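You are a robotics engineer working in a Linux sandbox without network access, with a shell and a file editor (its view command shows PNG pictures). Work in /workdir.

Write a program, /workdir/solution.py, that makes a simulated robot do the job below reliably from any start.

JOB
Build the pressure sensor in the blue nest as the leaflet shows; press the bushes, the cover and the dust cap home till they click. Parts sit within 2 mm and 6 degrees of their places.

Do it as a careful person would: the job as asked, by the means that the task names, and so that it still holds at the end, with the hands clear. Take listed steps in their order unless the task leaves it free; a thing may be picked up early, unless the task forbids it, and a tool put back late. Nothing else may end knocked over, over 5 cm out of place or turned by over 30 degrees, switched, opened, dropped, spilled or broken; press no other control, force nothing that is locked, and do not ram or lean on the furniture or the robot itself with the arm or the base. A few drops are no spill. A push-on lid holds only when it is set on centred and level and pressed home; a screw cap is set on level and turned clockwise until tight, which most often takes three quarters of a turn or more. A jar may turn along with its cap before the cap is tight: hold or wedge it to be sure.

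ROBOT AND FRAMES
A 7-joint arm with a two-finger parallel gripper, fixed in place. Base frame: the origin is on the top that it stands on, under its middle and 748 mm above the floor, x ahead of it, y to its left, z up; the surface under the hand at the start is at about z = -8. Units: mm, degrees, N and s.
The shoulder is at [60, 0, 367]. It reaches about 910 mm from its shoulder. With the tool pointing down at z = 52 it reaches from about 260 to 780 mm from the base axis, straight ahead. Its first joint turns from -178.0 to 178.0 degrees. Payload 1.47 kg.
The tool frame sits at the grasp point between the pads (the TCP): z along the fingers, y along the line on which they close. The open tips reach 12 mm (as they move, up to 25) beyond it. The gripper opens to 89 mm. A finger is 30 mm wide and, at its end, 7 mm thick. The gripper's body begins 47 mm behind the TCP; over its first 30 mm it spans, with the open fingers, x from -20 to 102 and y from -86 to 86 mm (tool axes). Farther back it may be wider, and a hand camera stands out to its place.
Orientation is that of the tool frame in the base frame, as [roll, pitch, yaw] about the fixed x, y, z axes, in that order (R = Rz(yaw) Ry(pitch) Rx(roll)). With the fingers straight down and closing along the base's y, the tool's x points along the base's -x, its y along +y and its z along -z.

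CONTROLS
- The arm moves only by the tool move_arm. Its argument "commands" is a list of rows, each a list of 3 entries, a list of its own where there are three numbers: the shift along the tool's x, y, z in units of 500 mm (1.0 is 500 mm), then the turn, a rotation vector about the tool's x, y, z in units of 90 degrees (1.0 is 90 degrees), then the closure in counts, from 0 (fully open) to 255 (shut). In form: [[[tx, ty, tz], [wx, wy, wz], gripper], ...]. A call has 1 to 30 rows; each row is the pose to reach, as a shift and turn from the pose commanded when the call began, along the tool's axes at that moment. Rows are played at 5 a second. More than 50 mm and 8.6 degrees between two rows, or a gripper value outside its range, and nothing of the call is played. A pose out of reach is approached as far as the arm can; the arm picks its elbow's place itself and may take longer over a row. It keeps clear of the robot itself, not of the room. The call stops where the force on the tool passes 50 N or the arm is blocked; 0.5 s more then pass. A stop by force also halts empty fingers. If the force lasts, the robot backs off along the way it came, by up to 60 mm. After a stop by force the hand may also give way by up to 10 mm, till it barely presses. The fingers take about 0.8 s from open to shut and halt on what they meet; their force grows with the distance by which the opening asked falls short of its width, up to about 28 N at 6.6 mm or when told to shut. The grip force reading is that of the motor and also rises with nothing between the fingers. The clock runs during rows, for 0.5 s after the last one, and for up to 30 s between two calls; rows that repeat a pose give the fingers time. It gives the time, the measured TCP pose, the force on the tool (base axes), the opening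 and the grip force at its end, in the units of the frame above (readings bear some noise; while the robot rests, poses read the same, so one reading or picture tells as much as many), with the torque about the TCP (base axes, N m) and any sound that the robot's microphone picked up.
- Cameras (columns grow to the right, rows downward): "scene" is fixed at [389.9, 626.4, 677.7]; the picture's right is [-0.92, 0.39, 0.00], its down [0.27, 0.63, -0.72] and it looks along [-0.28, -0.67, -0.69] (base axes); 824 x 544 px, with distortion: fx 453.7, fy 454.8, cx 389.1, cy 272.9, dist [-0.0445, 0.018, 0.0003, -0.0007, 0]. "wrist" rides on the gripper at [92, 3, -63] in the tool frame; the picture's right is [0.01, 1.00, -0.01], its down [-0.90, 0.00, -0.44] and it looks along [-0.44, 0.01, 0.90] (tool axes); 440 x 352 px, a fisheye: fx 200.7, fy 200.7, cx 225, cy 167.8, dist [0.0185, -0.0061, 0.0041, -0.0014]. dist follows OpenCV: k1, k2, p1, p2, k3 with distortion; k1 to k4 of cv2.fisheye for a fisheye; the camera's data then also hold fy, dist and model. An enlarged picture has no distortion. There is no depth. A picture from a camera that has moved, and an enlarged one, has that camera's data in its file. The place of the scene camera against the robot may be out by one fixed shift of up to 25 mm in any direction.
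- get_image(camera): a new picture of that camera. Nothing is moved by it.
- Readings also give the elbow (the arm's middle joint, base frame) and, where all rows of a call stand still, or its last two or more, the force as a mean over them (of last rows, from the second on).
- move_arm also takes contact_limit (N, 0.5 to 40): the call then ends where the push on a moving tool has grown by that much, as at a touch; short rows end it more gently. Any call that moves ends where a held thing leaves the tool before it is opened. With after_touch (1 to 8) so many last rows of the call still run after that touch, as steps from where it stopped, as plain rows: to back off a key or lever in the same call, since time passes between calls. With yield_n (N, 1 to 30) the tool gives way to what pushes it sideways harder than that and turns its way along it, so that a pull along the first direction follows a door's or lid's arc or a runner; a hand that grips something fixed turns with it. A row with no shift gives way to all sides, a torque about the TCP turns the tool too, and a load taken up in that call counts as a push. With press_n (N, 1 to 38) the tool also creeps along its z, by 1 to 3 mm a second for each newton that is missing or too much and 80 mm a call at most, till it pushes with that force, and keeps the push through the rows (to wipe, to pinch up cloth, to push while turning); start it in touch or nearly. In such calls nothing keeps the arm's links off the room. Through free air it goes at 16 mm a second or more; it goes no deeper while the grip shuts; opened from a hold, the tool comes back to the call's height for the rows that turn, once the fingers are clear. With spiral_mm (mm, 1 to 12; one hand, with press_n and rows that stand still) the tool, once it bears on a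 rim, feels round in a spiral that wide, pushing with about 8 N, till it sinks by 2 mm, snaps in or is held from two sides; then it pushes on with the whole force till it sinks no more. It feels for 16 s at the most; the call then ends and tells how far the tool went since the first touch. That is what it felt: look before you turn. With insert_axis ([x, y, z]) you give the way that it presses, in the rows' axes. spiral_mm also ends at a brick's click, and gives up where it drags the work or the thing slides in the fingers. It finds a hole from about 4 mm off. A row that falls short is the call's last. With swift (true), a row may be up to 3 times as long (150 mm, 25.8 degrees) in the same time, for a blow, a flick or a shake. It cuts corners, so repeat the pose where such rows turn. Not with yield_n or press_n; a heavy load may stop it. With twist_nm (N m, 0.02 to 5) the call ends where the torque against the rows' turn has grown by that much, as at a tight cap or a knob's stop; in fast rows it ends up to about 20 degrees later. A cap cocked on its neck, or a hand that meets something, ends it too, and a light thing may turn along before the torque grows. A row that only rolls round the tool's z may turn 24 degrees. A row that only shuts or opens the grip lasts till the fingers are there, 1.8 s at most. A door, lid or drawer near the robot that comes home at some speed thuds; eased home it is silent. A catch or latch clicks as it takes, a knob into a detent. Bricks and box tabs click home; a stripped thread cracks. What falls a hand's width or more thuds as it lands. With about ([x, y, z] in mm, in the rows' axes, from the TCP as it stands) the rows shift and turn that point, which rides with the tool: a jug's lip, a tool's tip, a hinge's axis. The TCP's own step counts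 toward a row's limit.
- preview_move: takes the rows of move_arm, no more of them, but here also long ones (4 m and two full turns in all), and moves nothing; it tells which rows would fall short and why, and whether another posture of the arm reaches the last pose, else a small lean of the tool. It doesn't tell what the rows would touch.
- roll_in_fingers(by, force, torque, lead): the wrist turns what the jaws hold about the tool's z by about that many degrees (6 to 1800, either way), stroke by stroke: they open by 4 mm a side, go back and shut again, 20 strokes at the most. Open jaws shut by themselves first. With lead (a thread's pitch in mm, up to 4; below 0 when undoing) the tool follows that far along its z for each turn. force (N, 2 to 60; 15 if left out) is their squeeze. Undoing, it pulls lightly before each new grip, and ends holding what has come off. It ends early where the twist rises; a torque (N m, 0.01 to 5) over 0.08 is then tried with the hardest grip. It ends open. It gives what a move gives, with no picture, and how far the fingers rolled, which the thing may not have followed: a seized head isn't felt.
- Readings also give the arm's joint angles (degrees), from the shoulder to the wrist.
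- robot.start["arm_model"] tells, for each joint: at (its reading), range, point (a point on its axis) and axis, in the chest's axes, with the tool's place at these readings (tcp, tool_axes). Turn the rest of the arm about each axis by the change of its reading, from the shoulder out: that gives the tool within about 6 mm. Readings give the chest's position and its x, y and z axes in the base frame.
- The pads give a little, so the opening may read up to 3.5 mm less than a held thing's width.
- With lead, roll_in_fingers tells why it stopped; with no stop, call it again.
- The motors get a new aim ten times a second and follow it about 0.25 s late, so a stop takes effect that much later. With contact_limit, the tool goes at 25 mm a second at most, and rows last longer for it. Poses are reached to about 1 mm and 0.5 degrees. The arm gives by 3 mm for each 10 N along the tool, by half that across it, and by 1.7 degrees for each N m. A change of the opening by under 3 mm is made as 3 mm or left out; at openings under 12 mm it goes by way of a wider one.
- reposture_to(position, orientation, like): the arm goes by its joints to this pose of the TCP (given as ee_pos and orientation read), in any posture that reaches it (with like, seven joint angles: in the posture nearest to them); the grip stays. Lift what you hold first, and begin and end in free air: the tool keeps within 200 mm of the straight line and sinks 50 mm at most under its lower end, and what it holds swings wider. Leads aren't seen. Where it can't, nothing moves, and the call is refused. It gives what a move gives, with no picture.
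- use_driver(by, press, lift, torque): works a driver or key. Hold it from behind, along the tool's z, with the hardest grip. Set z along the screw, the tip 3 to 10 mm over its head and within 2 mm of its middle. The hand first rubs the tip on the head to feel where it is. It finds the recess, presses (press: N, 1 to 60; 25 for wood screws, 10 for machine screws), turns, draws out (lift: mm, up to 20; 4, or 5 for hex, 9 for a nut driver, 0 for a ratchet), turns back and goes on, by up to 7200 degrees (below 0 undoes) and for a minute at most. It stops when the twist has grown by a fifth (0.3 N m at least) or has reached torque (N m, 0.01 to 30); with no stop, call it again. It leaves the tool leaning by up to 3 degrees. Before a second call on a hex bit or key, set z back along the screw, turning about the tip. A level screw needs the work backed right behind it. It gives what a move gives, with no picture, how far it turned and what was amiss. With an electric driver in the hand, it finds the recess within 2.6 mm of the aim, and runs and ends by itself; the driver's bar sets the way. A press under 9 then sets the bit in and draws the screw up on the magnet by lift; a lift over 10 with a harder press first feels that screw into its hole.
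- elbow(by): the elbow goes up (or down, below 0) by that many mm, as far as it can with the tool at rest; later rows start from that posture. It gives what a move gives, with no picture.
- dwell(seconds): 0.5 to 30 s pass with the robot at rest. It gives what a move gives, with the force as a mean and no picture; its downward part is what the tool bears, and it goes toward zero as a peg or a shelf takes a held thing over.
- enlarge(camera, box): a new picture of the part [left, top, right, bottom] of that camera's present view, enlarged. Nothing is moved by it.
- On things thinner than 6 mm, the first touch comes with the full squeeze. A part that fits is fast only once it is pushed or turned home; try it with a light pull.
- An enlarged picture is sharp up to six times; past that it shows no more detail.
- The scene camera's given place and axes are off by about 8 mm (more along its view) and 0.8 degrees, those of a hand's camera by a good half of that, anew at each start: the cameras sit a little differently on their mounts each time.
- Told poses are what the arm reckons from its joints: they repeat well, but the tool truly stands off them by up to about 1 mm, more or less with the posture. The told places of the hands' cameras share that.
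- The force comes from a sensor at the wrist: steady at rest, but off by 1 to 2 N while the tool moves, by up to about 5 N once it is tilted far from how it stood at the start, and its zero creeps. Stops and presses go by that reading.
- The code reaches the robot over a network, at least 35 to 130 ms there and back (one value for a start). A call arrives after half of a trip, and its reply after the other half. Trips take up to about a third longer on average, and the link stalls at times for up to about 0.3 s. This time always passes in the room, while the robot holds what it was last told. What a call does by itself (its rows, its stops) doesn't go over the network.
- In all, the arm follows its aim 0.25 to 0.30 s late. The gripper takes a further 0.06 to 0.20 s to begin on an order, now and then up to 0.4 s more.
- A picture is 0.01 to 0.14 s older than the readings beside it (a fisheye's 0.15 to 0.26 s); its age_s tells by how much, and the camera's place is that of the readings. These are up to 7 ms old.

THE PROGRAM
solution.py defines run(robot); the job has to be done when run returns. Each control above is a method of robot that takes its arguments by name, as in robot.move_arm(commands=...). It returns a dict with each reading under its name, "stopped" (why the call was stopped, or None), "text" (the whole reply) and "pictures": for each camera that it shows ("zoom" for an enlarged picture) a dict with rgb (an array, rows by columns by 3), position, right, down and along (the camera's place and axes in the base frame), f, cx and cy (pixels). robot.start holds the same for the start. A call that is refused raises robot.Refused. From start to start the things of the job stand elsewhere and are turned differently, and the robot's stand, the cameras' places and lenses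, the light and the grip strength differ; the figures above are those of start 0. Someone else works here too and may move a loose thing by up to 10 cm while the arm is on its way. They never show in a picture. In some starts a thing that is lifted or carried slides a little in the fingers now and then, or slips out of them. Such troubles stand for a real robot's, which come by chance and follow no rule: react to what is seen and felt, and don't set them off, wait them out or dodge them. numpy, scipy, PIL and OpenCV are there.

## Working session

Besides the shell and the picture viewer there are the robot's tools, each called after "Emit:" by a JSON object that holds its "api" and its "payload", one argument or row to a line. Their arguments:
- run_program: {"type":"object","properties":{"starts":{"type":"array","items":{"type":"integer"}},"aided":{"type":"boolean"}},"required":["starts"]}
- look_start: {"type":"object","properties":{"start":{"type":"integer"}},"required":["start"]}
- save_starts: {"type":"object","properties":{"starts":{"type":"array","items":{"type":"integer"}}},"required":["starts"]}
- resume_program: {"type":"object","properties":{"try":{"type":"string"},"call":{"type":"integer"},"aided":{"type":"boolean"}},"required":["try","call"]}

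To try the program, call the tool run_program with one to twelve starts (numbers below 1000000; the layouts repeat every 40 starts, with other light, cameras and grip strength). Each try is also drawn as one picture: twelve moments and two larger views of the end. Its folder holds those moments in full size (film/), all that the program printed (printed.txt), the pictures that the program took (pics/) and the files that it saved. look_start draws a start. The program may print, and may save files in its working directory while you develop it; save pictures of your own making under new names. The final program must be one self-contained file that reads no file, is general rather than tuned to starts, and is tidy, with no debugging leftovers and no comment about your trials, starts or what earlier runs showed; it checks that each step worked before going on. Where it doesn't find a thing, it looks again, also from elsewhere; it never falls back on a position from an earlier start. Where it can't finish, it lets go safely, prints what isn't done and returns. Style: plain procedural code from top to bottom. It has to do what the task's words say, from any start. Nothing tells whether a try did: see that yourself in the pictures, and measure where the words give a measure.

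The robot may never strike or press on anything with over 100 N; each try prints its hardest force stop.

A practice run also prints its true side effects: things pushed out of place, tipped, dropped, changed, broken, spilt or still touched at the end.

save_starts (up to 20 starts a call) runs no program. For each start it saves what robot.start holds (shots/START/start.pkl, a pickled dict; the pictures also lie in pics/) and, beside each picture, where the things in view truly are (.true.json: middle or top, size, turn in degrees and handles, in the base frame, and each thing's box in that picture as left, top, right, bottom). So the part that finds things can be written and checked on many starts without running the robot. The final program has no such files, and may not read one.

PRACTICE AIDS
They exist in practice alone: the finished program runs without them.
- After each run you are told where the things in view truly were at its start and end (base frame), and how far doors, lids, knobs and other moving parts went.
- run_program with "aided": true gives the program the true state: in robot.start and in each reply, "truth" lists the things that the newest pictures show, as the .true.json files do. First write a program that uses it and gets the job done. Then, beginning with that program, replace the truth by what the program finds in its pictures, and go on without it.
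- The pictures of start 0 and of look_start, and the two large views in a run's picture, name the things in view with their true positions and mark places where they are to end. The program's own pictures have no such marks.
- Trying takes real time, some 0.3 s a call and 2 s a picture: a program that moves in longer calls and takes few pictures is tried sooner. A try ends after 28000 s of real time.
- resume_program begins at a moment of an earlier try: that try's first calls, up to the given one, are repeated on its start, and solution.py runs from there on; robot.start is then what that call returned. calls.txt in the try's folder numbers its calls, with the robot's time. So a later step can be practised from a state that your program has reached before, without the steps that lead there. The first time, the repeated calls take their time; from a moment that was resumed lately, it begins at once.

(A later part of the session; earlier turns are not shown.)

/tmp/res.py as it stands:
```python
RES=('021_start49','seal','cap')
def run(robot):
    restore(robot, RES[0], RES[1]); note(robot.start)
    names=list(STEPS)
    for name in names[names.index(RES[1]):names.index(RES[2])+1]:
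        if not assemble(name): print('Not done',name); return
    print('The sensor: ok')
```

```bash
cd /workdir && cat src/p4_survey.py src/p5_find.py
```

```text
# ---------------------------------------------------------------- the bench

def blueness(colours):
    return (colours[..., 2] - colours[..., 0]) / (colours[..., 2] + colours[..., 0] + 20.0)


def nest_in(picture, middle, half):
    """Where a nest of nominal size would stand to look as it does in the picture, or None."""
    step = half / 200
    colours, places, inside = top_view(picture, middle, half, step)
    blue = blueness(colours)
    mask = (blue > np.median(blue[inside & (colours.min(2) > 90)]) + 0.17) & inside
    eye = eye_of(picture)[:3, 3]
    best = (0.45, None)
    for contour in cv2.findContours(mask.astype(np.uint8), cv2.RETR_EXTERNAL, cv2.CHAIN_APPROX_NONE)[0]:
        (u, v), sides, angle = cv2.minAreaRect(contour)
        ratios = np.sort(sides) * step / (128, 160)
        if (abs(ratios - 1.03) < 0.22).all():
            centre = eye + (places[int(v), int(u)] - eye) / ratios.mean()
            for yaw in np.array([0, 180]) + angle + 90 * (sides[0] < sides[1]):
                view = picture if half < 200 else snap(centre, 120)
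                pose = refine(view, S["shapes"]["nest"], frame(centre, (0, 0, yaw)), (9, 9, 20, 0.5, 0.5, 4),
                              reaches=(16, 12, 8, 6, 4, 3, 2))
                best = max(best, (likeness(view, S["shapes"]["nest"], pose), pose), key=lambda entry: entry[0])
    return best[1]


def find_nest():
    """Looks down on the bench from one side after another till the nest shows."""
    for radius, side in itertools.product((330, 480), (10, 55, -40, 95, -85)):
        pose = tool_frame(polar(radius, side, 340), side)
        if travel(pose):
            play([pose])
            picture = snap()
            nest = nest_in(picture, polar(radius + 50, side, 8), 450)
            if nest is not None:
                eye = eye_of(picture)[:3, 3]
                nest[:3, 3] = eye + (nest[:3, 3] - eye) * (eye[2] - 8) / (eye[2] - nest[2, 3])
                S["at"]["nest"] = frame(nest[:3, 3], (0, 0, bearing(nest[:3, 0])))
                return True
    return False


def find_leaflet():
    """Finds the leaflet's easel behind the nest by its three dark blue pictures, to keep clear of it."""
    nest = S["at"]["nest"]
    S["at"]["leaflet"] = nest @ frame((0, 330, -12))
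    poses = np.array([nest @ frame((x, y, -12), (0, 0, yaw))
                      for x in range(-240, 241, 8) for y in range(250, 491, 8) for yaw in range(-21, 22, 3)])
    face = frame((0, -97, 0), (63.7, 0, 0))
    plates = np.array([(-147, 231, 0), (49, 52, 0), (150, 52, 0)])[:, None]
    for x, tilt in ((0, 60), (-120, 50), (120, 50)):
        point = moved(nest, (x, 270, 130))
        if stand_over(point, 400, wrapped(bearing(nest[:3, 1]) - bearing(point - SHOULDER)), tilt):
            picture = snap()
            blue = blueness(picture["rgb"].astype(np.float32))
            blue = cv2.GaussianBlur(np.clip(blue - np.median(blue), 0.1, 0.3), (0, 0), 1.5)
            contrast = 0
            for sign, size in ((1, (33, 20, 0)), (-1, (50, 40, 0))):
                probes = moved(face, plates + circle(0, 0, 1, 0)[::2] * size).reshape(-1, 3)
                pixels = pixels_of(picture, probes @ poses[:, :3, :3].swapaxes(1, 2) + poses[:, None, :3, 3])
                contrast += sign * sampled(blue, pixels).reshape(-1, 3, 16).mean(2)
            score = contrast.mean(1) + contrast.min(1)
            if score.max() > 0.09:
                S["at"]["leaflet"] = poses[score.argmax()]
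                return True
    return False


def fit_mount(pictures):
    """Finds the camera's mount, the nest's pose and the parts' scale from views of the nest."""
    nest, form, marks = S["at"]["nest"], S["shapes"]["nest"], rectangle(-60, 60, -60, 60, 0)
    sights = [(picture, nest_in(picture, nest[:3, 3], 160)) for picture in pictures]
    sights = [(picture, seen) for picture, seen in sights if seen is not None]
    if len(sights) < 4:
        return False

    def nest_pose(x):
        return nest @ frame(x[6:9], (0, 0, x[9]))

    def misses(x):
        return np.ravel([moved(p["told"] @ frame(x[:3], x[3:6]), moved(inv(p["told"]) @ seen, marks) * (1 + x[10]))
                         - moved(nest_pose(x), marks * (1 + x[10])) for p, seen in sights])

    def as_told(told, change):
        x = rough + change
        return told @ inv(frame(x[:3], x[3:6])) @ inv(told) @ nest_pose(x) @ np.diag([1 + x[10]] * 3 + [1])

    rough = least_squares(misses, np.zeros(11), loss="soft_l1").x
    views = [(p, form, functools.partial(as_told, p["told"]), [p["hand"]]) for p, _ in sights]
    fine = rough + adjust(views, [3] * 3 + [1] * 3 + [3] * 3 + [1, 0.02], (6, 4, 3, 2, 2))
    S.update(mount=frame(fine[:3], fine[3:6]), scale=1 + fine[10], shapes=draw_shapes(1 + fine[10]))
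    S["at"]["nest"] = nest_pose(fine)
    print("CAL", (fine - rough).round(2), fine.round(3), [round(likeness(p, S["shapes"]["nest"], S["at"]["nest"]), 2) for p, _ in sights])  # DEV
    return all(likeness(p, S["shapes"]["nest"], S["at"]["nest"]) > 0.4 for p, _ in sights)


def calibrate():
    """Looks at the nest from several sides, then ties the heights seen to the fingertips by a touch on it."""
    middle = S["at"]["nest"][:3, 3]
    S.update(mount=np.eye(4), shapes=draw_shapes(1.0))
    views = ((230, 0, 35), (340, 0, 0), (230, -90, 0), (230, 90, 0), (190, 0, 0))
    if not fit_mount([snap(middle, 125) for view in views if stand_over(middle, *view)]):
        return False
    middle = S["at"]["nest"][:3, 3]
    S["table"] = middle[2] - 12 * S["scale"]
    touch = tool_frame(middle + UP * fingertip(0), bearing(middle - SHOULDER))
    open_to(0)
    if not travel(raised(touch, 25)) or not glide(raised(touch, 5)) or glide(raised(touch, -6), 1, contact_limit=2.5):
        return False
    play([S["aim"]] * 6, press_n=4)
    error = S["tool"][2, 3] - touch[2, 3]
    print("TOUCH", round(error, 2))  # DEV
    glide(raised(touch, 40))
    S["mount"] = inv(S["camera"]) @ frame(-UP * error) @ S["camera"] @ S["mount"]
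    S["at"]["nest"] = raised(S["at"]["nest"], error)
    S["table"] += error
    return True


def begin(robot):
    S.clear()
    S.update(robot=robot, arm=robot.start["arm_model"], lens=robot.start["pictures"]["wrist"], mount=np.eye(4),
             shapes=draw_shapes(1.0), at={"robot": np.eye(4)}, table=0.0, held=None, closure=None, snapped=set())
    note(robot.start)
    S["aim"] = S["tool"].copy()
    S["camera"] = inv(S["tool"]) @ camera_of(S["lens"])
    open_to(WIDE)


# ---------------------------------------------------------------- finding the parts

def shape_of(name):
    return S["shapes"][kind_of(name)]


def middle_of(name):
    return moved(S["at"][name], shape_of(name)["middle"])


def level_at(point):
    """The height of the bench, the tray or the nest under a point."""
    for name, half, top in (("tray", (125, 70), 8), ("nest", (80, 64), 0)):
        if name in S["at"] and (abs(moved(inv(S["at"][name]), point)[:2]) < np.multiply(half, S["scale"])).all():
            return S["at"][name][2, 3] + top * S["scale"]
    return S["table"]


def resting(kind, attitude, point, level):
    """The pose of a part in that attitude which rests on the level with its middle over the point."""
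    form, turn = S["shapes"][kind], frame(turn=turn_of(attitude))
    x, y, _ = point - moved(turn, form["middle"])
    return frame((x, y, level - moved(turn, form["corners"])[:, 2].min())) @ turn


def grown(mask, size):
    return cv2.dilate(mask.astype(np.uint8), np.ones((size, size), np.uint8)) > 0


def blots_in(picture, middle, half):
    """Coloured and dark patches that may be parts, each as a place and the kinds that it may be."""
    colours, places, inside = top_view(picture, np.r_[middle[:2], S["table"] + 12], half, 2.0)
    eye = eye_of(picture)[:3, 3]

    def behind(things):
        mask = hidden(places[::2, ::2].reshape(-1, 3), eye, things).reshape(inside[::2, ::2].shape)
        mask = cv2.resize(mask.astype(np.uint8), inside.shape[::-1], interpolation=cv2.INTER_NEAREST)
        return grown(mask, 9)

    inside &= ~behind([picture["hand"]] + [(shape_of(name), S["at"][name]) for name in ("robot", "leaflet")])
    if inside.sum() < 500:
        return []
    nest = behind([(shape_of("nest"), raised(S["at"]["nest"], 8))])
    colours = cv2.GaussianBlur(colours / np.median(colours[inside & ~nest], 0), (0, 0), 0.7)
    hue, saturation, value = cv2.split(cv2.cvtColor(colours, cv2.COLOR_RGB2HSV))
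    blots = []
    for centre, least, join in ((128, 0.25, 4), (218, 0.33, 6), (28, 0.33, 2)):
        mask = inside & (saturation > least) & (abs(wrapped(hue - centre)) < 48) & ~(nest & (centre == 218))
        count, labels = cv2.connectedComponents(grown(mask, join).astype(np.uint8))
        for blot in (mask & (labels == label) for label in range(1, count)):
            if 18 < blot.sum() < 1200:
                tint = centre + np.median(wrapped(hue[blot] - centre))
                kinds = [kind for kind in HUES if abs(tint - HUES[kind]) < (20 if centre < 90 else 45)]
                points = places[blot]
                ends = np.array_split(points[points[:, points.std(0).argmax()].argsort()], 2)
                pair = centre < 90 and np.ptp(points, axis=0).max() > 36
                blots += [(part.mean(0), kinds) for part in (ends if pair else [points])]
    plain = inside & ~nest & ~grown(saturation > 0.33, 3)
    light = np.log(np.minimum(value, 1.15) + 0.03)
    dark = cv2.morphologyEx(light * plain, cv2.MORPH_BLACKHAT, np.ones((51, 51), np.uint8))
    rough = cv2.morphologyEx(light, cv2.MORPH_GRADIENT, np.ones((3, 3), np.uint8))
    dark, rough = (cv2.GaussianBlur(np.minimum(layer, 0.5) * plain, (0, 0), 13) for layer in (dark, rough))
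    peaks = (dark == cv2.dilate(dark, np.ones((25, 25), np.uint8))) & (dark > 0.14) & (rough > 0.075)
    return blots + [(place, ["housing", "cover"]) for place in places[peaks]]


def recognise(picture, kind, point, reach, leans, others):
    """The likeness and pose of a part of this kind that rests near the point, leaning in one of these ways."""
    level = S["table"] + 15 * S["scale"] if kind in STANDS and "tray" not in S["at"] else level_at(point)
    guesses = [resting(kind, spin(yaw) @ frame(turn=turn), point, level)
               for turn in leans for yaw in range(0, 360 if any(turn) else max(PERIODS[kind], 1), 6)]
    return match(picture, S["shapes"][kind], guesses, reach, (3, 3, 5, 0.3, 0.3, 4), others)


def search(point):
    """Looks over the bench round a point and notes the parts that were not known there."""
    point = polar(np.clip(radius_of(point), 260, 720), np.clip(bearing(point - SHOULDER), -100, 105), S["table"])
    if not stand_over(point, 400):
        return
    for place, kinds in blots_in(snap(point, 230), point, 320):
        wanted = [name for name in STEPS if name not in S["at"] and name != S["held"] and kind_of(name) in kinds]
        known = [name for name in S["at"] if kind_of(name) in kinds]
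        if wanted and all(norm((middle_of(name) - place)[:2]) > 0.5 * shape_of(name)["size"] + 4 for name in known):
            reach = 35 if "housing" in kinds else 20
            picture = snap(place, reach + 0.5 * max(shape_of(kind)["size"] for kind in kinds))
            fits = {kind: recognise(picture, kind, place, reach, [(0, 0, 0)], []) for kind in kinds}
            kind = max(kinds, key=lambda kind: fits[kind][0])
            names = [name for name in wanted if kind_of(name) == kind]
            if names and fits[kind][0] > 0.6 and all(norm(S["at"][n][:3, 3] - fits[kind][1][:3, 3]) > 12 for n in known):
                S["at"][names[0]] = fits[kind][1]
            else:  # DEV
                print("   blot", place.round(), {k: round(v[0], 2) for k, v in fits.items()})  # DEV


def find_tray():
    """Finds the kitting tray from the soft parts that it holds."""
    guesses = []
    for a, b in itertools.combinations([name for name in STANDS if name in S["at"]], 2):
        turn = spin(bearing(middle_of(b) - middle_of(a)) - bearing(np.subtract(STANDS[b], STANDS[a])))
        x, y, _ = middle_of(a) - moved(turn, STANDS[a]) * S["scale"]
        guesses.append(frame((x, y, S["table"])) @ turn)
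    for tilt in (0, 25):
        if guesses and "tray" not in S["at"] and stand_over(guesses[0][:3, 3], 280, 0, tilt):
            share, pose = match(snap(guesses[0][:3, 3], 150), shape_of("tray"), guesses, 5, (3, 3, 0.2, 0.1, 0.1, 3))
            print("TRAY", round(share, 2))  # DEV
            if share > 0.4:
                S["at"]["tray"] = pose


def search_bench(names):
    """Goes over the bench, patch by patch, till these parts are found."""
    patches = ((300, -110), (300, 110), (0, 110), (0, -110), (-280, 40), (-280, -150), (460, 0), (150, 0), (-150, 0),
               (-430, 100), (150, -240), (150, 220), (-150, 220), (460, 220), (460, -220))
    for x, y in patches:
        if any(name not in S["at"] for name in names):
            search(moved(S["at"]["nest"], (x, y, 0)))
    return all(name in S["at"] for name in names)


def neighbours(name):
    """What may hide some of a part."""
    return surroundings(name, "robot", "leaflet", "tray")


def close_up(name, margin=4):
    return snap(middle_of(name), 0.6 * shape_of(name)["size"] + margin)


def levelled(pose):
    return frame(pose[:3, 3], (0, 0, bearing(pose[:3, 0])))


def fit_upright(picture, form, pose, level, others):
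    """Fits an upright part that rests on a known level; its size in the picture has a say in its height."""
    pose = refine(picture, form, levelled(pose), (1, 1, 1, 0.01, 0.01, 1), others, (8, 6, 4, 3, 2))
    if abs(pose[2, 3] - level) > 3:
        return pose
    ray = pose[:3, 3] - eye_of(picture)[:3, 3]
    height = level + np.clip((pose[2, 3] - level) / 2, -0.35, 0.35)
    pose = frame(ray * (height - pose[2, 3]) / ray[2]) @ pose
    return refine(picture, form, pose, (1, 1, 0.001, 0.01, 0.01, 1), others, (4, 3, 2))


def in_nest(pose):
    return norm((pose[:3, 3] - middle_of("nest"))[:2]) < 60


def sight(name):
    """Fits a part's pose to a close picture of it.  True if it is there."""
    form, others, picture = shape_of(name), neighbours(name), close_up(name, 6 + 0.3 * STEPS[name][2] * in_nest(S["at"][name]))
    heights = np.arange(0, STEPS[name][2] + 2, 3) if in_nest(S["at"][name]) else [0]
    _, pose = match(picture, form, [raised(S["at"][name], height) for height in heights], 8, (2, 2, 3, 4, 4, 4), others)
    pose = refine(picture, form, pose, (2, 2, 3, 4, 4, 4), others, (10, 8, 6, 4, 3, 2))
    share = likeness(picture, form, pose, others)
    if lean(pose) < 2.5 and not in_nest(pose):
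        level = min(level_at(pose[:3, 3]), S["table"] + 15 * S["scale"], key=lambda z: abs(z - pose[2, 3]))
        pose = fit_upright(picture, form, pose, level, others)
    if not PERIODS[kind_of(name)]:
        pose = pose @ spin(-turn_of(inv(S["at"][name]) @ pose)[2])
    S["at"][name] = pose
    report(name, [picture], share)  # DEV
    return share > 0.5


def locate(name):
    """Finds a part: where it was last seen, else round that spot, else anywhere on the bench."""
    for _ in range(3):
        if name in S["at"]:
            pose, point = S["at"][name], middle_of(name)
            for view in ((0, -15), (50, 5)):
                S["at"][name] = pose
                if stand_over(point, 170, *view) and sight(name):
                    return True
            del S["at"][name]
            search(point)
        if not search_bench([name]):
            break
    return False
```

```bash
cd /workdir && cat src/p6_hand.py; cat dev/harness.py; cat mk.sh tr.sh rs.sh
```

```text
# ---------------------------------------------------------------- planning

def seats_of(name, heading=None):
    """The poses in which a part is home; a round one is turned as the heading says, or every way."""
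    parent, place = STEPS[name][:2]
    seat = S["at"][parent] @ frame(np.multiply(place, S["scale"]))
    period = PERIODS[kind_of(name)]
    if not period and heading is not None:
        return [seat @ spin(heading - bearing(seat[:3, 0]))]
    return [seat @ spin(turn) for turn in range(0, 360, period or 15)]


def misfit(name):
    """How far a part is from home: sideways, in height, and in degrees."""
    pose = S["at"][name]
    seat = min(seats_of(name, bearing(pose[:3, 0])), key=lambda seat: norm(turn_of(inv(seat) @ pose)))
    if norm((seat - pose)[:2, 3]) < 8:
        seat = see_seat(name, seat)
    off = inv(seat) @ pose
    return norm(off[:2, 3]), off[2, 3], norm(turn_of(off))


def awkwardness(tool, opening, things, rise=35):
    """What it costs to bring the open hand down to this pose, or infinity where it cannot be done."""
    points = moved(raised(tool, 2), hand_points(opening))
    if points[:, 2].min() < S["table"] + 0.3:
        return np.inf
    room = clearance(points, things, 6)
    if room < 0.8 or posture(tool) is None or posture(raised(tool, rise)) is None:
        return np.inf
    if clearance(points, [(shape_of(name), S["at"][name]) for name in ("robot", "leaflet")]) < 15:
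        return np.inf
    return abs(wrapped(bearing(tool[:3, 1]) + 90 - bearing(tool[:3, 3] - SHOULDER))) / 45 + 4 / room


def holds_on(name, tilts):
    """Ways to grip a part where it lies, the handiest first: cost, the part's pose in the tool, width, opening."""
    holds, things = [], surroundings()
    for rank, (spot, depth, width, headings) in enumerate(GRIPS[kind_of(name)]):
        spot, depth, width = (np.multiply(value, S["scale"]) for value in (spot, depth, width))
        for heading, tilt in itertools.product(headings, tilts):
            axes = S["at"][name] @ tool_frame(spot, heading, tilt)
            if abs(axes[2, 1]) < 0.45 and axes[2, 2] < -0.4:
                corner = np.clip(30 * axes[2, 0], -12, 12) * bool(tilt)
                tool = axes @ frame((corner, 0, depth - fingertip(width)))
                for gap in (11, 6):
                    cost = awkwardness(tool, max(width + gap, 12.5), things) + 10 / gap + rank // 2 + rank / 10
                    if cost < np.inf:
                        holds.append((cost + (1 + axes[2, 2]) * 20, inv(tool) @ S["at"][name], width, max(width + gap, 12.5)))
                        break
    return sorted(holds, key=lambda hold: hold[0])


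def best_seat(name, grasp, width):
    """The cost and pose of the seat that is handiest for a part held like this."""
    let_go = max(STEPS[name][3], 0) * S["scale"]
    things = surroundings(name, "ring")
    return min(((awkwardness(raised(seat @ inv(grasp), let_go), max(width + 6, 12.5), things, 60), seat)
                for seat in seats_of(name)), key=lambda option: option[0])


def free_spots(name):
    """Places on the bench with room for a part and the fingers, the nearest first."""
    spots = [moved(S["at"]["nest"], (x, y, 0)) for x in range(-360, 481, 30) for y in range(-210, 211, 30)]
    spots = [np.r_[spot[:2], S["table"]] for spot in spots if 330 < radius_of(spot) < 580 and abs(bearing(spot)) < 80]
    reach = 0.5 * shape_of(name)["size"] + 35
    disc = np.vstack([circle(0, 0, radius, 1) for radius in np.arange(reach, 0, -9)])
    things = surroundings(name)
    spots = [spot for spot in spots if clearance(spot + disc, things, 6) > 5]
    return sorted(spots, key=lambda spot: norm(spot - middle_of(name)))[:12:2]


def plan_for(name):
    """A hold on the part, and where to set it down for a new grip; no such place if it can go straight home."""
    if lean(S["at"][name]) < 30:
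        options = [(hold[0] + best_seat(name, *hold[1:3])[0], hold) for hold in holds_on(name, (0,))[:8]]
        cost, hold = min(options + [(np.inf, None)], key=lambda option: option[0])
        if cost < np.inf:
            return hold, None
    holds, things = holds_on(name, range(-180, 180, 10)), surroundings(name)
    for hold, spot in itertools.product(holds[:40], free_spots(name)):
        handy = spin(bearing(spot - SHOULDER) - bearing(middle_of("nest") - SHOULDER)) @ S["at"]["nest"]
        for turn in (0, 30, -30, 60, -60, 90, -90, 135, -135, 180):
            place = resting(kind_of(name), spin(turn) @ handy, spot, S["table"])
            if awkwardness(place @ inv(hold[1]), hold[3], things) < np.inf:
                return hold, place
    return None, None


# ---------------------------------------------------------------- handling

def holding():
    """Whether the part is still between the fingers; if not, it is noted as lying under them."""
    if S["held"] and not -3.8 < S["width"] - S["grip width"] < 3.5 or S["held"] and S["width"] < 0.8:
        pose = S["tool"] @ S["grasp"]
        print("LOST", S["held"], S["width"], pose[:3, 3].round())  # DEV
        S["at"][S["held"]] = resting(kind_of(S["held"]), pose, pose[:3, 3], level_at(pose[:3, 3]))
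        S["held"] = None
    return bool(S["held"])


def pick(name, hold):
    """Grips a part and lifts it.  True if it came along."""
    _, grasp, width, opening = hold
    open_to(opening)
    if not travel(raised(S["at"][name] @ inv(grasp), 35 + 30 * (name == "cover"))):
        return False
    play([S["aim"]])
    if not sight(name):
        return False
    tool = S["at"][name] @ inv(grasp)
    play([raised(tool, S["aim"][2, 3] - tool[2, 3])])
    if glide(raised(tool, 5), 4, contact_limit=4):
        glide(tool, 1.2, contact_limit=3)
    print("  at grip", S["reply"]["ft_force"], (S["tool"] - tool)[2, 3].round(2))  # DEV
    if S["tool"][2, 3] - tool[2, 3] < 2.5:
        S["closure"] = 255
        play([S["aim"]] * 4)
        grasp = inv(S["tool"]) @ S["at"].pop(name)
        grasp[1, 3] = hold[1][1, 3]
        S.update({"held": name, "grasp": grasp, "grip width": width})
        print("  grip", round(width, 1), S["width"], (inv(tool) @ S["tool"])[:3, 3].round(1))  # DEV
        if not holding():
            open_to(opening)
    if glide(raised(S["aim"], 12), 4):
        glide(raised(S["aim"], 23), 12)
    return holding()


def let_go():
    """Opens the fingers a little and draws them up and away."""
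    S["at"][S["held"]] = S["tool"] @ S["grasp"]
    rise = 35 + 25 * (S["held"] == "cover")
    S["held"] = None
    open_to(max(S["grip width"] + 6, 12.5))
    glide(raised(S["aim"], 10), 4)
    glide(raised(S["aim"], rise - 10))


def see_held():
    """Fits the held part's pose in the tool to a picture.  Gives its likeness."""
    form, grasp = shape_of(S["held"]), S["grasp"]
    picture = snap(moved(S["tool"] @ grasp, form["middle"]), 0.6 * form["size"] + 4)
    tool = picture["hand"][1]
    pinch = frame((0, 0, fingertip(S["width"]) - 4))

    def place(unknowns):
        return tool @ pinch @ frame(unknowns[:3], unknowns[3:]) @ inv(pinch) @ grasp

    change = adjust([(picture, form, place, [picture["hand"]])], (1, 0.5, 0.3, 0.5, 1, 1), (16, 10, 6, 4, 3, 2))
    share = likeness(picture, form, place(change))
    print("  held", picture["id"], change.round(2), round(share, 2))  # DEV
    if share > 0.35:
        S["grasp"] = inv(tool) @ place(change)
    mark(picture, S["held"], place(change))  # DEV
    return share


def see_seat(name, seat):
    """The seat as it is seen from here, next to the held part."""
    parent = STEPS[name][0]
    form, pose = shape_of(parent), S["at"][parent]
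    others = neighbours(parent) + [(shape_of(name), S["tool"] @ S["grasp"])] * bool(S["held"])
    picture = snap(moved(seat, (0, 0, STEPS[name][2])), 0.5 * shape_of(name)["size"] + 32)
    seen = fit_upright(picture, form, pose, pose[2, 3], others)
    share = likeness(picture, form, seen, others)
    print("  seat", picture["id"], (S["tool"][:3, :3].T @ (seen - pose)[:3, 3]).round(2), turn_of(seen @ inv(pose))[2].round(2), round(share, 2))  # DEV
    mark(picture, parent, seen)  # DEV
    return seen @ inv(pose) @ seat if share > 0.3 else seat


def insert(name):
    """Sets the held part into its seat and lets go.  True if it went in."""
    entry, lowest, enough = np.multiply(STEPS[name][2:], S["scale"])
    cost, seat = best_seat(name, S["grasp"], S["grip width"])
    if not travel(raised(seat @ inv(S["grasp"]), entry + 28)) or not holding():
        return False
    see_held()
    glide(raised(seat @ inv(S["grasp"]), entry + 28))
    glide(raised(seat @ inv(S["grasp"]), entry + 4), 5, contact_limit=4)
    for x, y in ((0, 0), (0, 0), (0.8, 0), (-0.8, 0), (0, 0.8), (0, -0.8), (1.6, 0), (-1.6, 0)):
        if not holding():
            return False
        see_held()
        tool = see_seat(name, seat) @ inv(S["grasp"]) @ frame((x, y, 0))
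        glide(raised(tool, entry + 2))
        glide(raised(tool, lowest), 1.2, contact_limit=3)
        off = inv(tool) @ S["tool"]  # DEV
        print("  down", (x, y), off[:3, 3].round(2), turn_of(off).round(1), S["reply"]["ft_force"])  # DEV
        if S["tool"][2, 3] - tool[2, 3] > enough and name not in STANDS:
            play([S["aim"]] * 3, press_n=6, spiral_mm=2.5)
            off = inv(tool) @ S["tool"]  # DEV
            print("  spiral", off[:3, 3].round(2), turn_of(off).round(1), S["reply"]["ft_force"], S["reply"]["stopped"], S["reply"]["text"][-330:].replace("\n", "|"))  # DEV
        if S["tool"][2, 3] - tool[2, 3] < enough:
            let_go()
            S["at"][name] = seat
            return True
        glide(raised(tool, entry + 4), 3)
    return False


def set_down(place):
    """Sets the held part down on the bench."""
    tool = place @ inv(S["grasp"])
    if travel(raised(tool, 35)) and holding():
        see_held()
        tool = place @ inv(S["grasp"])
        if glide(raised(tool, 6), 5, contact_limit=4):
            glide(raised(tool, -2), 1.2, contact_limit=3)
        let_go()


def push(floor, most, clicking):
    """Pushes down, harder and harder, till there is a click or the tool has come to rest at the floor height."""
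    force = min(12, most)
    for _ in range(12):
        before = S["tool"][2, 3]
        play([S["aim"]] * 8, press_n=force)
        print("  press", round(force), round(S["tool"][2, 3] - floor, 2), S["reply"]["ft_force"], S["clicked"], S["width"])  # DEV
        down, still = S["tool"][2, 3] < floor + 1 and not clicking, S["tool"][2, 3] > before - 0.4
        if clicking and S["clicked"] or still and (down or force == most):
            break
        force = force if down else min(force + 7, most)


def press(name):
    """Presses a part that has entered its seat down with the fingertips."""
    seat, pose = seats_of(name)[0], S["at"][name]
    top = moved(inv(seat) @ pose, shape_of(name)["corners"])[:, 2].max()
    tipping = bearing(pose[:3, 2] if lean(pose) > 5 else seat[:3, 3] - SHOULDER)
    for height, opening, headings, most in PUSHES[kind_of(name)]:
        height, opening = height * S["scale"], opening * S["scale"]
        if top < height - 3:
            continue
        tools = [seat @ tool_frame((0, 0, height + fingertip(opening)), heading) for heading in headings]
        if name == "seal" and opening:
            # A ring can tip between two fingers, but not toward one of them.
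            tools = [tool for tool in tools if abs(wrapped(bearing(tool[:3, 1]) - tipping, 180)) < 16]
        tool = min(tools, key=lambda tool: awkwardness(tool, opening, surroundings(name)))
        clear = max(top, STEPS[name][2] * S["scale"] * bool(opening)) - height + 3
        open_to(opening)
        if not travel(raised(tool, clear + 17)):
            return
        if glide(raised(tool, clear), 4, contact_limit=4):
            if opening:
                tool = see_seat(name, seat) @ inv(seat) @ tool
                glide(raised(tool, clear - 1))
            glide(raised(tool, -3), 1.2, contact_limit=3)
        push(tool[2, 3], most, kind_of(name) in CLICKING)
        open_to(opening and opening + 7)
        glide(raised(S["aim"], 12), 4)
        glide(raised(tool, clear + 20))
    S["at"][name] = seat


# ---------------------------------------------------------------- the job

def assemble(name):
    """Does one step of the leaflet, looking after each move at what came of it.  True once the part is home."""
    kind, pressed = kind_of(name), 0
    S["clicked"] = False
    for _ in range(14):
        if not locate(name):
            return False
        aside, above, askew = misfit(name)
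        print(name, "misfit", np.round((aside, above, askew), 1), "t", S["reply"]["t"])  # DEV
        home = aside < 1.6 and abs(above) < 1.4 and askew < 4
        if home and (kind not in CLICKING or pressed > 1) or S["clicked"] and kind in CLICKING and max(aside, above) < 3:
            S["at"][name] = raised(levelled(S["at"][name]), -above)
            return True
        if aside < 3 and above < STEPS[name][2] + 2 and askew < 25 and pressed < 2:
            press(name)
            pressed += 1
            continue
        hold, place = plan_for(name)
        if hold is None:
            return False
        pressed = 0
        if pick(name, hold):
            S["clicked"] = False
            if place is None:
                insert(name)
            else:
                set_down(place)
        if holding():
            return False
    return False


def build():
    """Does the job.  Gives what kept it from being finished, or None."""
    if not find_nest():
        return "the nest was not found"
    if not find_leaflet():
        return "the leaflet was not found"
    if not calibrate() and not calibrate():
        return "the nest could not be measured"
    search_bench(STEPS)
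    find_tray()
    print("FOUND", [name for name in STEPS if name not in S["at"]], S["reply"]["t"])  # DEV
    for name in STEPS:
        if not assemble(name):
            return "the " + name + " could not be fitted, nor what follows it"
    return None


def run(robot):
    begin(robot)
    trouble = build()
    print("Not done: " + trouble + "." if trouble else "The sensor is built.")


# ======== development harness
import pickle as _pk, time as _tm, traceback as _tb
_LOG=[]; np.set_printoptions(suppress=True,linewidth=220)
_snap=snap
def snap(point=None,radius=0.0):
    import sys
    p=_snap(point,radius)
    q={k:v for k,v in p.items() if k not in('smooth','hand','tint')}
    q.update(tag=sys._getframe(1).f_code.co_name,point=point,radius=radius,tool=S['tool'],width=S['width'],truth=_W.truth,mount=S['mount'],at=dict(S['at']),table=S['table'],scale=S.get('scale'),held=S['held'],grasp=S.get('grasp'),call=_W.n)
    p['id']=len(_LOG); _LOG.append(q); return p
class _W:
    truth=None; n=0
    def __init__(s,r): s.r=r; s.start=r.start; s.Refused=r.Refused
    def __getattr__(s,k):
        def f(**kw):
            try: o=getattr(s.r,k)(**kw)
            except s.r.Refused as e: print('   REFUSED',k,str(e)[:200],np.round(kw.get('position',0)),np.round(kw.get('like',0))); raise
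            _W.n+=1
            if 'truth' in o: _W.truth=o['truth']
            if k in('move_arm','reposture_to'):
                _TR.append('%d %s %s %s %s F%s w%s g%s j%s %s %s %s'%(_W.n,o['t'],k[:3],o['ee_pos'],o['orientation'],o['ft_force'],o['gripper_width'],o['gripper_force'],[round(j) for j in o['joint angles']],{a:b for a,b in kw.items() if a not in('commands','position','like','orientation')} or '',(o['stopped'] or '')[:110],o.get('heard') or ''))
                if o.get('heard') or (o['stopped'] and 'as much as was asked' not in o['stopped']): print('   !',_W.n,o['ee_pos'],o['stopped'],o.get('heard'))
            return o
        return f
_TR=[]
_print=print
def print(*a):
    t=' '.join(map(str,a)); _TR.append('#### '+t)
    if t.startswith(('Not done','The sensor','Traceback','LOST')): _print(t)
_run=run
def run(robot):
    t=_tm.time(); c=_tm.process_time()
    try: _run(_W(robot))
    except Exception: print(_tb.format_exc())
    finally:
        _pk.dump(dict(pics=_LOG,S={k:v for k,v in S.items() if k not in('robot','shapes')}),open('log.pkl','wb'))
        open('trace.txt','w').write('\n'.join(_TR))
        _print('real %.0f cpu %.0f'%(_tm.time()-t,_tm.process_time()-c))
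_NM={'open housing':'housing','flanged bush':'bush','contact block':'block','circuit board':'board','gel ring':'ring','cover gasket':'gasket','stem cover':'cover','stem seal':'seal','dust cap':'cap'}
def mark(p,name,pose): _LOG[p['id']]['fit']=(name,pose)
def report(name,pictures,shares):
    M=S['at'][name]; s=''
    for p in pictures: mark(p,name,M)
    ts=[t for t in _W.truth or [] if _NM.get(t['name'])==kind_of(name)]
    if ts:
        t=min(ts,key=lambda t:norm(t['centre']-M[:3,3])); s='err %s tilt %s'%((middle_of(name)-t['centre']).round(1),t.get('tilt'))
    print('  see',[p['id'] for p in pictures],np.round(shares,2),'lean %.1f'%lean(M),s)
_assemble=assemble
def assemble(name):
    _pk.dump({k:v for k,v in S.items() if k not in('robot','shapes')},open('ck_%s.pkl'%name.replace(' ',''),'wb')); print('== STEP',name,'call',_W.n)
    return _assemble(name)
def restore(robot,run,name):
    S.update(_pk.load(open('/workdir/runs/%s/ck_%s.pkl'%(run,name.replace(' ','')),'rb'))); S.update(robot=robot,shapes=draw_shapes(S['scale']))
cd /workdir; cat src/p*.py $1 dev/harness.py > solution.py; python3 -m py_compile solution.py
grep -h '^####' /workdir/runs/$1*/trace.txt | cut -c6-420
# rs.sh RUN from to [extra]
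cd /workdir; (echo "RES=('$1','$2','$3')"; cat dev/res.py $4) > /tmp/res.py; sh mk.sh /tmp/res.py; grep "== STEP $2" runs/$1/trace.txt
```

```bash
cd /workdir && cat dev/off.py dev/ed.py dev/last.py dev/sh.py; ls dev runs | head -150
```

```text
import glob,pickle,sys,time
exec(''.join(open(f).read() for f in sorted(glob.glob('/workdir/src/p*.py'))))
np.set_printoptions(suppress=True,precision=2,linewidth=200)
def load(run):
    d=pickle.load(open(run+'/log.pkl','rb')); S.clear(); S.update(d['S']); S['shapes']=draw_shapes(S.get('scale',1.0))
    for i,p in enumerate(d['pics']): p['id']=i
    return d['pics']
def prep(p):
    p['hand']=(hand_shape(p['width']),p['tool']); p['smooth']=cv2.GaussianBlur((p["rgb"].astype(np.float32)/255)**1.4,(0,0),0.8); p["tint"]=(p["smooth"]+0.004)/(p["smooth"].sum(2,keepdims=True)+0.012)**0.75; return p
def over(p,things,k=1,text='',gam=.8,others=None):
    im=cv2.resize((255*(p['rgb']/255)**gam).astype(np.uint8),None,fx=k,fy=k,interpolation=cv2.INTER_CUBIC if k>=1 else cv2.INTER_AREA)
    for n,(f,M) in enumerate(things):
        _,u,_=outline(p,f,M,[t for j,t in enumerate(things) if j!=n] if others is None else others,3/k)
        u=((u+.5)*k-.5).round().astype(int); im[u[:,1],u[:,0]]=(255,0,255)
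    cv2.putText(im,text,(3,13),0,.42,(255,0,0),1); return im
def save(ims,n,name='s'):
    h=max(i.shape[0] for i in ims); w=max(i.shape[1] for i in ims)
    ims=[np.pad(i,((0,h-i.shape[0]),(0,w-i.shape[1]),(0,0))) for i in ims]
    while len(ims)%n: ims.append(ims[0]*0)
    cv2.imwrite(f'/workdir/view/{name}.png',np.vstack([np.hstack(ims[i:i+n]) for i in range(0,len(ims),n)])[...,::-1])
def runs(*pre): return sorted(sum([glob.glob('/workdir/runs/%s*'%p) for p in pre],[]),key=lambda r:(int(r.split('start')[-1])%40,r))
NM={'open housing':'housing','flanged bush':'bush','contact block':'block','circuit board':'board','gel ring':'ring','cover gasket':'gasket','stem cover':'cover','stem seal':'seal','dust cap':'cap'}
def true_pose(t):
    M=frame(t['centre'][:2]+[t['foot_top_z'][0]],(0,0,t['yaw']))
    return M@frame((0,13*S['scale'],0)) if t['name']=='open housing' else M
import glob
def sub(a,b):
    fs=[f for f in sorted(glob.glob('/workdir/src/p*.py')) if a in open(f).read()]
    assert len(fs)==1,(a,fs)
    s=open(fs[0]).read(); assert s.count(a)==1,(a,s.count(a)); open(fs[0],'w').write(s.replace(a,b))
def redef(name,text):
    import re
    for f in sorted(glob.glob('/workdir/src/p*.py')):
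        s=open(f).read(); m=re.search(r'^def %s\(.*?(?=\n\n\n)'%name,s,re.S|re.M)
        if m:
            t=text.strip('\n')
            open(f,'w').write(s[:m.start()]+t+s[m.end()+(0 if t else 3):]); return
    raise KeyError(name)
def last(robot,run):
    S.update(_pk.load(open('/workdir/runs/%s/log.pkl'%run,'rb'))['S']); S.update(robot=robot,shapes=draw_shapes(S['scale'])); note(robot.start)
def tru(n):
    return [(t['centre'],t.get('tilt')) for t in _W.truth if _NM.get(t['name'])==n]
# usage: sh.py run ids... [-k scale] [-n cols] [-raw]
exec(open('/workdir/dev/off.py').read())
a=sys.argv[2:]; k=1; n=4; raw='-raw' in a
if raw: a.remove('-raw')
if '-k' in a: i=a.index('-k'); k=float(a[i+1]); del a[i:i+2]
if '-n' in a: i=a.index('-n'); n=int(a[i+1]); del a[i:i+2]
P=load(runs(sys.argv[1])[0]); ims=[]
for i in a:
    if ':' in i: P=load(runs(i.split(':')[0])[0]); i=i.split(':')[1]
    p=prep(P[int(i)]); th=[]
    if 'fit' in p and not raw: th=[(shape_of(p['fit'][0]),p['fit'][1])]
    oth=[p['hand']]+[(shape_of(n_),M) for n_,M in p['at'].items() if th and n_ not in(p['fit'][0],'tray')]
    ims.append(over(p,th,k,'%s %s c%d'%(i,p['tag'],p['call']),others=oth))
save(ims,min(n,len(ims)))
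dev:
a1.py
a2.py
a3.py
a4.py
a5.py
a6.py
a7.py
b1.py
b2.py
base.py
c1.py
collect.py
collect2.py
dims.py
ed.py
harness.py
last.py
mont.py
mt.py
nest40.pkl
nestfit.pkl
nestfit2.pkl
nestfit3.pkl
off.py
res.py
sh.py
show.py
t1.py
truth40.pkl

runs:
002_start1
004_start8
005_start0
006_start0
007_start0
008_start0
009_start0
010_start0
011_start0
012_start20
012_start22
012_start3
013_start43
013_start60
013_start62
014_start40
014_start41
014_start42
014_start44
014_start45
014_start46
014_start47
014_start48
014_start49
014_start50
014_start51
014_start52
015_start40
015_start49
016_start40
017_start49
017_start50
018_start40
018_start49
019_start49
020_start49
021_start49
022_start49
023_start49
024_start49
025_start49
026_start49
027_start49
028_start80
028_start81
028_start82
028_start83
028_start84
028_start85
```

```bash
cd /workdir && sh tr.sh 028_start80; cat dev/res.py; ls runs/028_start80; du -sh runs; df -h /workdir | tail -1
```

```text
   REFUSED reposture_to it found no way there; nothing moved [254.  89. 102.] [ -12.   -2.    3.  176.   90.   45. -171.]
CAL [ 0.01  0.19  0.24  0.08 -0.14  0.5  -0.04 -0.03 -0.03 -0.51 -0.  ] [ 0.176 -2.492  5.833  0.402 -0.047  0.995  5.109 -2.306 -3.365 -0.921  0.077] [0.93, 0.87, 0.85, 0.88, 0.87]
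TOUCH 0.54
TRAY 0.77
FOUND [] 58.1
== STEP housing call 52
  see [23] 0.77 lean 0.0 err [0.2 0.7 0.5] tilt 0
housing misfit [186.1 -13.2   5.4] t 61.0
  see [24] 0.76 lean 0.0 err [-0.4  0.3  0.5] tilt 0
  at grip [-0.6, 0.2, 0.0] 0.09
  grip 45.2 45.1 [-0.1 -0.  -0.1]
  held 25 [ 0.16 -0.39  0.04 -0.06  0.41  0.38] 0.72
  held 26 [ 0.03 -0.11 -0.04 -0.05 -0.26  0.09] 0.77
  seat 27 [-0.29 -0.34  0.13] -0.02 0.87
  down (0, 0) [-0.09  0.23  0.17] [0.1 0.1 0. ] [-1.0, -0.1, 0.7]
  see [28] 0.77 lean 0.2 err [0.5 0.1 0.3] tilt 0
  seat 29 [0.15 0.27 0.06] 0.06 0.9
housing misfit [ 0.4 -0.3  0.2] t 90.0
== STEP bush 1 call 80
  see [30] 0.87 lean 0.0 err [ 0.6 -0.3  0.6] tilt 0
bush 1 misfit [299.6 -13.7   0. ] t 93.4
  see [31] 0.86 lean 0.0 err [0.2 0.3 0.6] tilt 0
  at grip [-0.1, 0.3, 0.1] 0.28
  grip 17.2 16.5 [ 0.4 -0.1 -0.4]
  held 32 [ 0.69 -0.49 -0.49 -0.78  0.36  0.73] 0.77
  held 33 [ 0.13 -0.15 -0.09  0.04  0.05  0.73] 0.8
  seat 34 [-0.54 -0.79  0.04] 0.01 0.77
  down (0, 0) [-0.14 -0.18 -5.71] [ 0.1 -0.  -0.1] [-0.3, 0.0, -0.3]
  see [35] 0.94 lean 0.2 err [0.1 0.  0.7] tilt 0
  seat 36 [-0.56 -0.54  0.21] 0.08 0.64
bush 1 misfit [0.3 1.4 0.2] t 123.2
  press 12 1.02 [-2.4, -1.4, 12.8] False 0.0
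  press 19 0.92 [-4.5, -3.0, 21.1] False 0.0
  press 26 0.82 [-6.1, -4.2, 26.8] False 0.0
   ! 116 [335.9, 231.7, 48.6] None snap
  press 33 -0.08 [-7.5, -5.3, 32.6] True 0.0
  see [37] 0.96 lean 0.4 err [0.7 0.3 0.8] tilt 0
  seat 38 [-0.24 -0.57  0.08] 0.05 0.68
bush 1 misfit [0.2 0.5 0.4] t 144.3
== STEP bush 2 call 122
  see [39] 0.84 lean 0.0 err [0.1 0.3 0.6] tilt 0
bush 2 misfit [163.  -13.7   0. ] t 147.3
  see [40] 0.85 lean 0.0 err [0.  0.8 0.5] tilt 0
  at grip [0.0, -0.1, 0.0] 0.29
  grip 17.2 16.7 [ 0.2  0.1 -0.4]
  held 41 [ 0.36 -0.55 -0.52 -0.    0.39 -0.17] 0.8
  held 42 [ 0.14 -0.2   0.07  0.03  0.11 -0.1 ] 0.83
  seat 43 [-0.74 -0.08  0.01] 0.2 0.8
  down (0, 0) [ 0.08 -0.   -5.85] [-0.2 -0.1  0.3] [-0.4, -0.1, -0.2]
  see [44] 0.94 lean 0.2 err [0.4 0.5 0.8] tilt 0
  seat 45 [-1.1  -0.46  0.49] 0.07 0.75
bush 2 misfit [0.4 1.7 0.2] t 179.6
  press 12 1.12 [-2.3, -2.4, 12.7] False 0.0
  press 19 1.02 [-3.9, -2.0, 18.3] False 0.0
  press 26 0.92 [-5.0, -3.1, 24.4] False 0.0
  press 33 0.62 [-6.4, -4.8, 32.7] False 0.0
   ! 161 [249.5, 235.6, 48.3] None snap
  press 38 -0.38 [-7.8, -6.2, 39.0] True 0.0
  see [46] 0.95 lean 0.4 err [0.2 0.1 0.7] tilt 0
  seat 47 [-0.23  0.11  0.24] -0.01 0.73
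bush 2 misfit [0.3 0.6 0.4] t 203.1
== STEP block call 167
  see [48] 0.97 lean 0.0 err [ 0.5 -0.   0.3] tilt 0
block misfit [216.5 -26.7  17.6] t 206.2
  see [49] 0.97 lean 0.0 err [0.3 0.7 0.4] tilt 0
  at grip [-0.1, 0.0, 0.1] -0.05
  grip 10.8 10.8 [-0.1 -0.2  0. ]
  held 50 [ 0.15 -0.1   0.05 -0.39  0.   -1.13] 0.73
  held 51 [ 0.02 -0.44  0.3   0.17  0.13  1.48] 0.83
  seat 52 [-0.48 -0.59 -0.09] -0.06 0.7
  down (0, 0) [-0.24 -0.09 -6.69] [0.1 0.  0.1] [-0.1, 0.1, -0.3]
   ! 189 [291.1, 212.2, 56.8] stopped in row 3: it sank and bears again, or is held from two sides; the commanded pose is now the measured one None
  spiral [ 0.71  0.3  -1.19] [ 0.2 -0.1 -0.6] [-0.5, 0.0, 1.8] stopped in row 3: it sank and bears again, or is held from two sides; the commanded pose is now the measured one 37.1]|joints allow a turn about the tool's z of: [180.0, -270.0]|the tool went since the first touch: [1.0, -0.4, 0.2]|chest position: [0.1, -0.0, 367.0]|chest axes: [[1.0, 0.0, 0.0], [0.0, 1.0, 0.0], [0.0, 0.0, 1.0]]|stopped in row 3: it 
  see [53] 0.96 lean 0.2 err [0.6 0.5 0.1] tilt 0
  seat 54 [-0.54  0.79  0.11] -0.05 0.73
block misfit [0.3 0.1 0.6] t 241.3
== STEP board call 196
  see [55] 0.93 lean 0.0 err [0.1 0.  0.2] tilt 0
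board misfit [145.7 -34.3  45.7] t 244.2
  see [56] 0.92 lean 0.0 err [-0.3  0.2  0.1] tilt 0
  at grip [-0.2, 0.6, 0.0] -0.2
  grip 12.9 12.8 [0.1 0.1 0.2]
  held 57 [-0.17 -0.43  0.17 -0.18 -0.27 -0.09] 0.85
  held 58 [ 0.16 -0.07 -0.1   0.12  0.08  0.03] 0.83
  seat 59 [-0.52  0.21 -0.29] 0.05 0.65
  down (0, 0) [ 0.12 -0.49 -4.14] [-0.1 -0.1 -0.1] [0.0, 0.0, 0.0]
   ! 218 [291.1, 240.5, 58.3] stopped in row 3: it sank and bears again, or is held from two sides; the commanded pose is now the measured one None
  spiral [-0.96 -1.64  0.35] [-0.6 -0.2  0.1] [0.1, -1.0, 0.0] stopped in row 3: it sank and bears again, or is held from two sides; the commanded pose is now the measured one 3.1]|joints allow a turn about the tool's z of: [170.0, -280.0]|the tool went since the first touch: [-1.1, 2.0, -0.1]|chest position: [0.1, -0.0, 367.0]|chest axes: [[1.0, 0.0, 0.0], [0.0, 1.0, 0.0], [0.0, 0.0, 1.0]]|stopped in row 3: it 
  see [60] 0.88 lean 0.5 err [0.2 0.2 0.5] tilt 0
  seat 61 [-0.49 -1.07  0.31] 0.03 0.68
board misfit [0.3 0.2 0.5] t 278.3
== STEP ring call 225
  see [62] 1.0 lean 0.0 err [0.7 0.4 0.8] tilt 0
ring misfit [292.2 -19.7   0. ] t 283.0
  see [63] 0.99 lean 0.0 err [0.2 0.8 0.8] tilt 0
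  at grip [-0.3, 0.3, 0.0] 0.25
  grip 20.5 20.0 [-0.   0.1 -0.3]
  held 64 [ 0.09 -0.46  0.15 -0.09  0.19 -0.98] 0.82
  held 65 [ 0.15  0.05 -0.03  0.03  0.02 -0.81] 0.84
  seat 66 [-0.3  -0.77 -0.09] -0.14 0.71
  down (0, 0) [ 0.07 -0.4  -2.95] [ 0.   0.1 -0.1] [-0.5, 0.3, -0.1]
  see [67] 0.96 lean 0.3 err [ 0.7 -0.2  0.6] tilt 0
  seat 68 [-0.32 -0.03 -0.28] -0.87 0.76
ring misfit [ 0.4 -0.2  0.9] t 313.0
== STEP gasket call 253
  see [69] 0.99 lean 0.0 err [-0.3  0.2  0.6] tilt 0
gasket misfit [360.7 -13.8   5.6] t 317.0
  see [70] 0.97 lean 0.0 err [-0.6  0.7  0.5] tilt 0
  at grip [-0.3, 1.0, 0.4] 0.32
  grip 3.9 4.0 [ 0.1 -0.3 -0.3]
  held 71 [ 0.16 -0.67  0.04 -0.25  0.13  0.7 ] 0.9
  held 72 [-0.06 -0.05 -0.1  -0.12 -0.   -0.03] 0.87
  seat 73 [-1.93 -0.78 -0.05] 0.09 0.66
  down (0, 0) [  0.08   0.03 -10.17] [-0.1 -0.1  0.2] [-0.2, 0.4, -0.2]
  see [74] 0.81 lean 2.9 err [-0.1  0.5  0.1] tilt 3
  seat 75 [-0.87 -0.55  0.31] -0.1 0.69
gasket misfit [0.3 6.8 2.9] t 345.7
  seat 76 [-0.7  -2.01  0.23] 0.0 0.77
  press 12 -0.23 [-1.6, -2.6, 13.7] False 48.0
  press 12 -0.23 [-1.8, -0.9, 13.0] False 48.0
  see [77] 0.7 lean 1.2 err [ 0.9  0.2 -1.1] tilt 0
  seat 78 [-0.27 -0.36  0.26] -0.11 0.72
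gasket misfit [ 0.3 -1.4  1.3] t 365.7
== STEP cover call 296
  see [79] 0.76 lean 0.0 err [ 0.3  0.5 -0.1] tilt 0
cover misfit [274.2 -34.5  77.6] t 368.8
  see [80] 0.77 lean 0.0 err [-0.1  0.4  0.1] tilt 0
  at grip [-0.7, 0.7, 0.0] 0.07
  grip 16.1 16.1 [ 0.1 -0.1  0. ]
  held 81 [-0.13 -0.56  0.42 -0.06  0.17 -0.16] 0.71
  held 82 [ 0.89 -0.29 -0.32 -0.12  1.3  -0.21] 0.62
  seat 83 [-1.08 -0.02 -0.08] -0.02 0.57
  down (0, 0) [ 0.55 -0.47 -5.97] [ 0.   0.2 -0.2] [-0.2, 0.7, -0.4]
   ! 319 [293.4, 232.5, 80.4] stopped in row 3: it sank and bears again, or is held from two sides; the commanded pose is now the measured one None
  spiral [ 2.47 -0.47 -1.82] [ 0.1 -0.5  0. ] [-0.8, 0.7, 1.7] stopped in row 3: it sank and bears again, or is held from two sides; the commanded pose is now the measured one 45.0]|joints allow a turn about the tool's z of: [170.0, -270.0]|the tool went since the first touch: [1.9, -0.1, 0.2]|chest position: [0.1, -0.0, 367.0]|chest axes: [[1.0, 0.0, 0.0], [0.0, 1.0, 0.0], [0.0, 0.0, 1.0]]|stopped in row 3: it 
  see [84] 0.78 lean 0.3 err [ 0.  -0.2 -0.5] tilt 0
  seat 85 [ 0.13 -0.33 -0.05] -0.22 0.68
cover misfit [0.5 1.1 0.3] t 406.1
  press 12 1.35 [-2.8, -1.4, 11.7] False 0.0
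   ! 332 [292.4, 233.4, 100.3] None snap
  press 19 -0.05 [-5.8, -3.0, 19.5] True 0.0
  see [86] 0.79 lean 0.3 err [0.  0.4 0.1] tilt 0
  seat 87 [ 0.35 -0.36  0.01] -0.11 0.67
cover misfit [ 0.1 -0.2  0.3] t 422.1
== STEP seal call 338
  see [88] 1.0 lean 0.0 err [-0.1 -0.2  0.2] tilt 0
seal misfit [341.8 -42.7   0. ] t 425.6
  see [89] 1.0 lean 0.0 err [-0.4  0.4  0.4] tilt 0
  at grip [0.0, 0.8, 0.1] 0.53
  grip 25.8 24.9 [ 0.2  0.1 -0. ]
  held 90 [-0.02 -0.64 -0.02  0.23  0.06  0.02] 0.88
  held 91 [ 0.16  0.24  0.05 -0.01  0.22 -0.05] 0.85
  seat 92 [-0.38 -0.66 -0.12] -0.05 0.68
  down (0, 0) [  0.17   0.6  -23.73] [ 0.   0.1 -0. ] [-0.4, 0.2, 0.5]
  see [93] 0.99 lean 0.3 err [ 0.1  0.  -0.7] tilt 0
  seat 94 [0.02 0.03 0.  ] 0.04 0.8
seal misfit [ 0.4 23.3  0.3] t 454.7
  press 12 1.35 [-3.3, -2.7, 11.6] False 0.0
  press 19 0.35 [-4.9, -4.3, 17.4] False 0.0
  press 19 0.35 [-4.9, -4.4, 17.6] False 0.0
  seat 95 [-0.04 -0.4   0.  ] -0.17 0.65
  press 12 19.5 [-3.6, -1.9, 11.5] False 18.7
  press 19 7.2 [-2.1, -1.1, 10.8] False 18.0
  press 26 0.0 [-5.9, -3.2, 27.5] False 18.7
  press 26 0.0 [-5.3, -2.8, 24.7] False 18.5
  see [96] 0.98 lean 0.8 err [-0.4 -0.5 -1. ] tilt 0
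  seat 97 [-0.8   0.35  0.16] -0.03 0.81
seal misfit [ 0.1 -0.1  0.8] t 497.0
== STEP cap call 392
  see [98] 0.75 lean 0.0 err [ 0.  -0.4 -0. ] tilt 0
cap misfit [377.8 -69.7   0. ] t 501.8
  see [99] 0.79 lean 0.0 err [-0.1  0.5  0. ] tilt 0
  at grip [-0.5, 0.5, 0.2] -0.53
  grip 22.0 21.6 [ 0.4  0.  -0.8]
  held 100 [ 0.17 -0.62  0.08  0.04  0.22 -0.46] 0.95
  held 101 [ 0.13  0.09  0.11 -0.08  0.07 -0.62] 0.92
  seat 102 [-0.9  -0.44 -0.  ] -0.15 0.74
  down (0, 0) [ 0.45  0.22 -1.5 ] [-0.  -0.2 -0.2] [-0.7, 0.8, 0.2]
  see [103] 0.66 lean 0.4 err [-0.3  0.7 -0.1] tilt 0
  seat 104 [-0.77  0.32  0.26] -0.03 0.89
cap misfit [0.1 1.3 0.4] t 532.4
  press 12 1.02 [-2.4, -1.5, 13.2] False 0.0
  press 19 0.92 [-4.0, -3.1, 19.0] False 0.0
   ! 427 [292.8, 234.3, 103.4] None snap
  press 26 -0.08 [-5.5, -4.6, 25.0] True 0.0
  see [105] 0.66 lean 0.4 err [-0.4  0.3 -0.1] tilt 0
  seat 106 [-1.01  0.46  0.3 ] -0.01 0.88
cap misfit [0.1 0.3 0.4] t 551.2
The sensor is built.
def run(robot):
    restore(robot, RES[0], RES[1]); note(robot.start)
    names=list(STEPS)
    for name in names[names.index(RES[1]):names.index(RES[2])+1]:
        if not assemble(name): print('Not done',name); return
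    print('The sensor: ok')
calls.txt
ck_block.pkl
ck_board.pkl
ck_bush1.pkl
ck_bush2.pkl
ck_cap.pkl
ck_cover.pkl
ck_gasket.pkl
ck_housing.pkl
ck_ring.pkl
ck_seal.pkl
film
film.png
log.pkl
pics
printed.txt
solution.py
trace.txt
1.9G	runs
/dev/vda        252G  3.5G   78G   5% /
```

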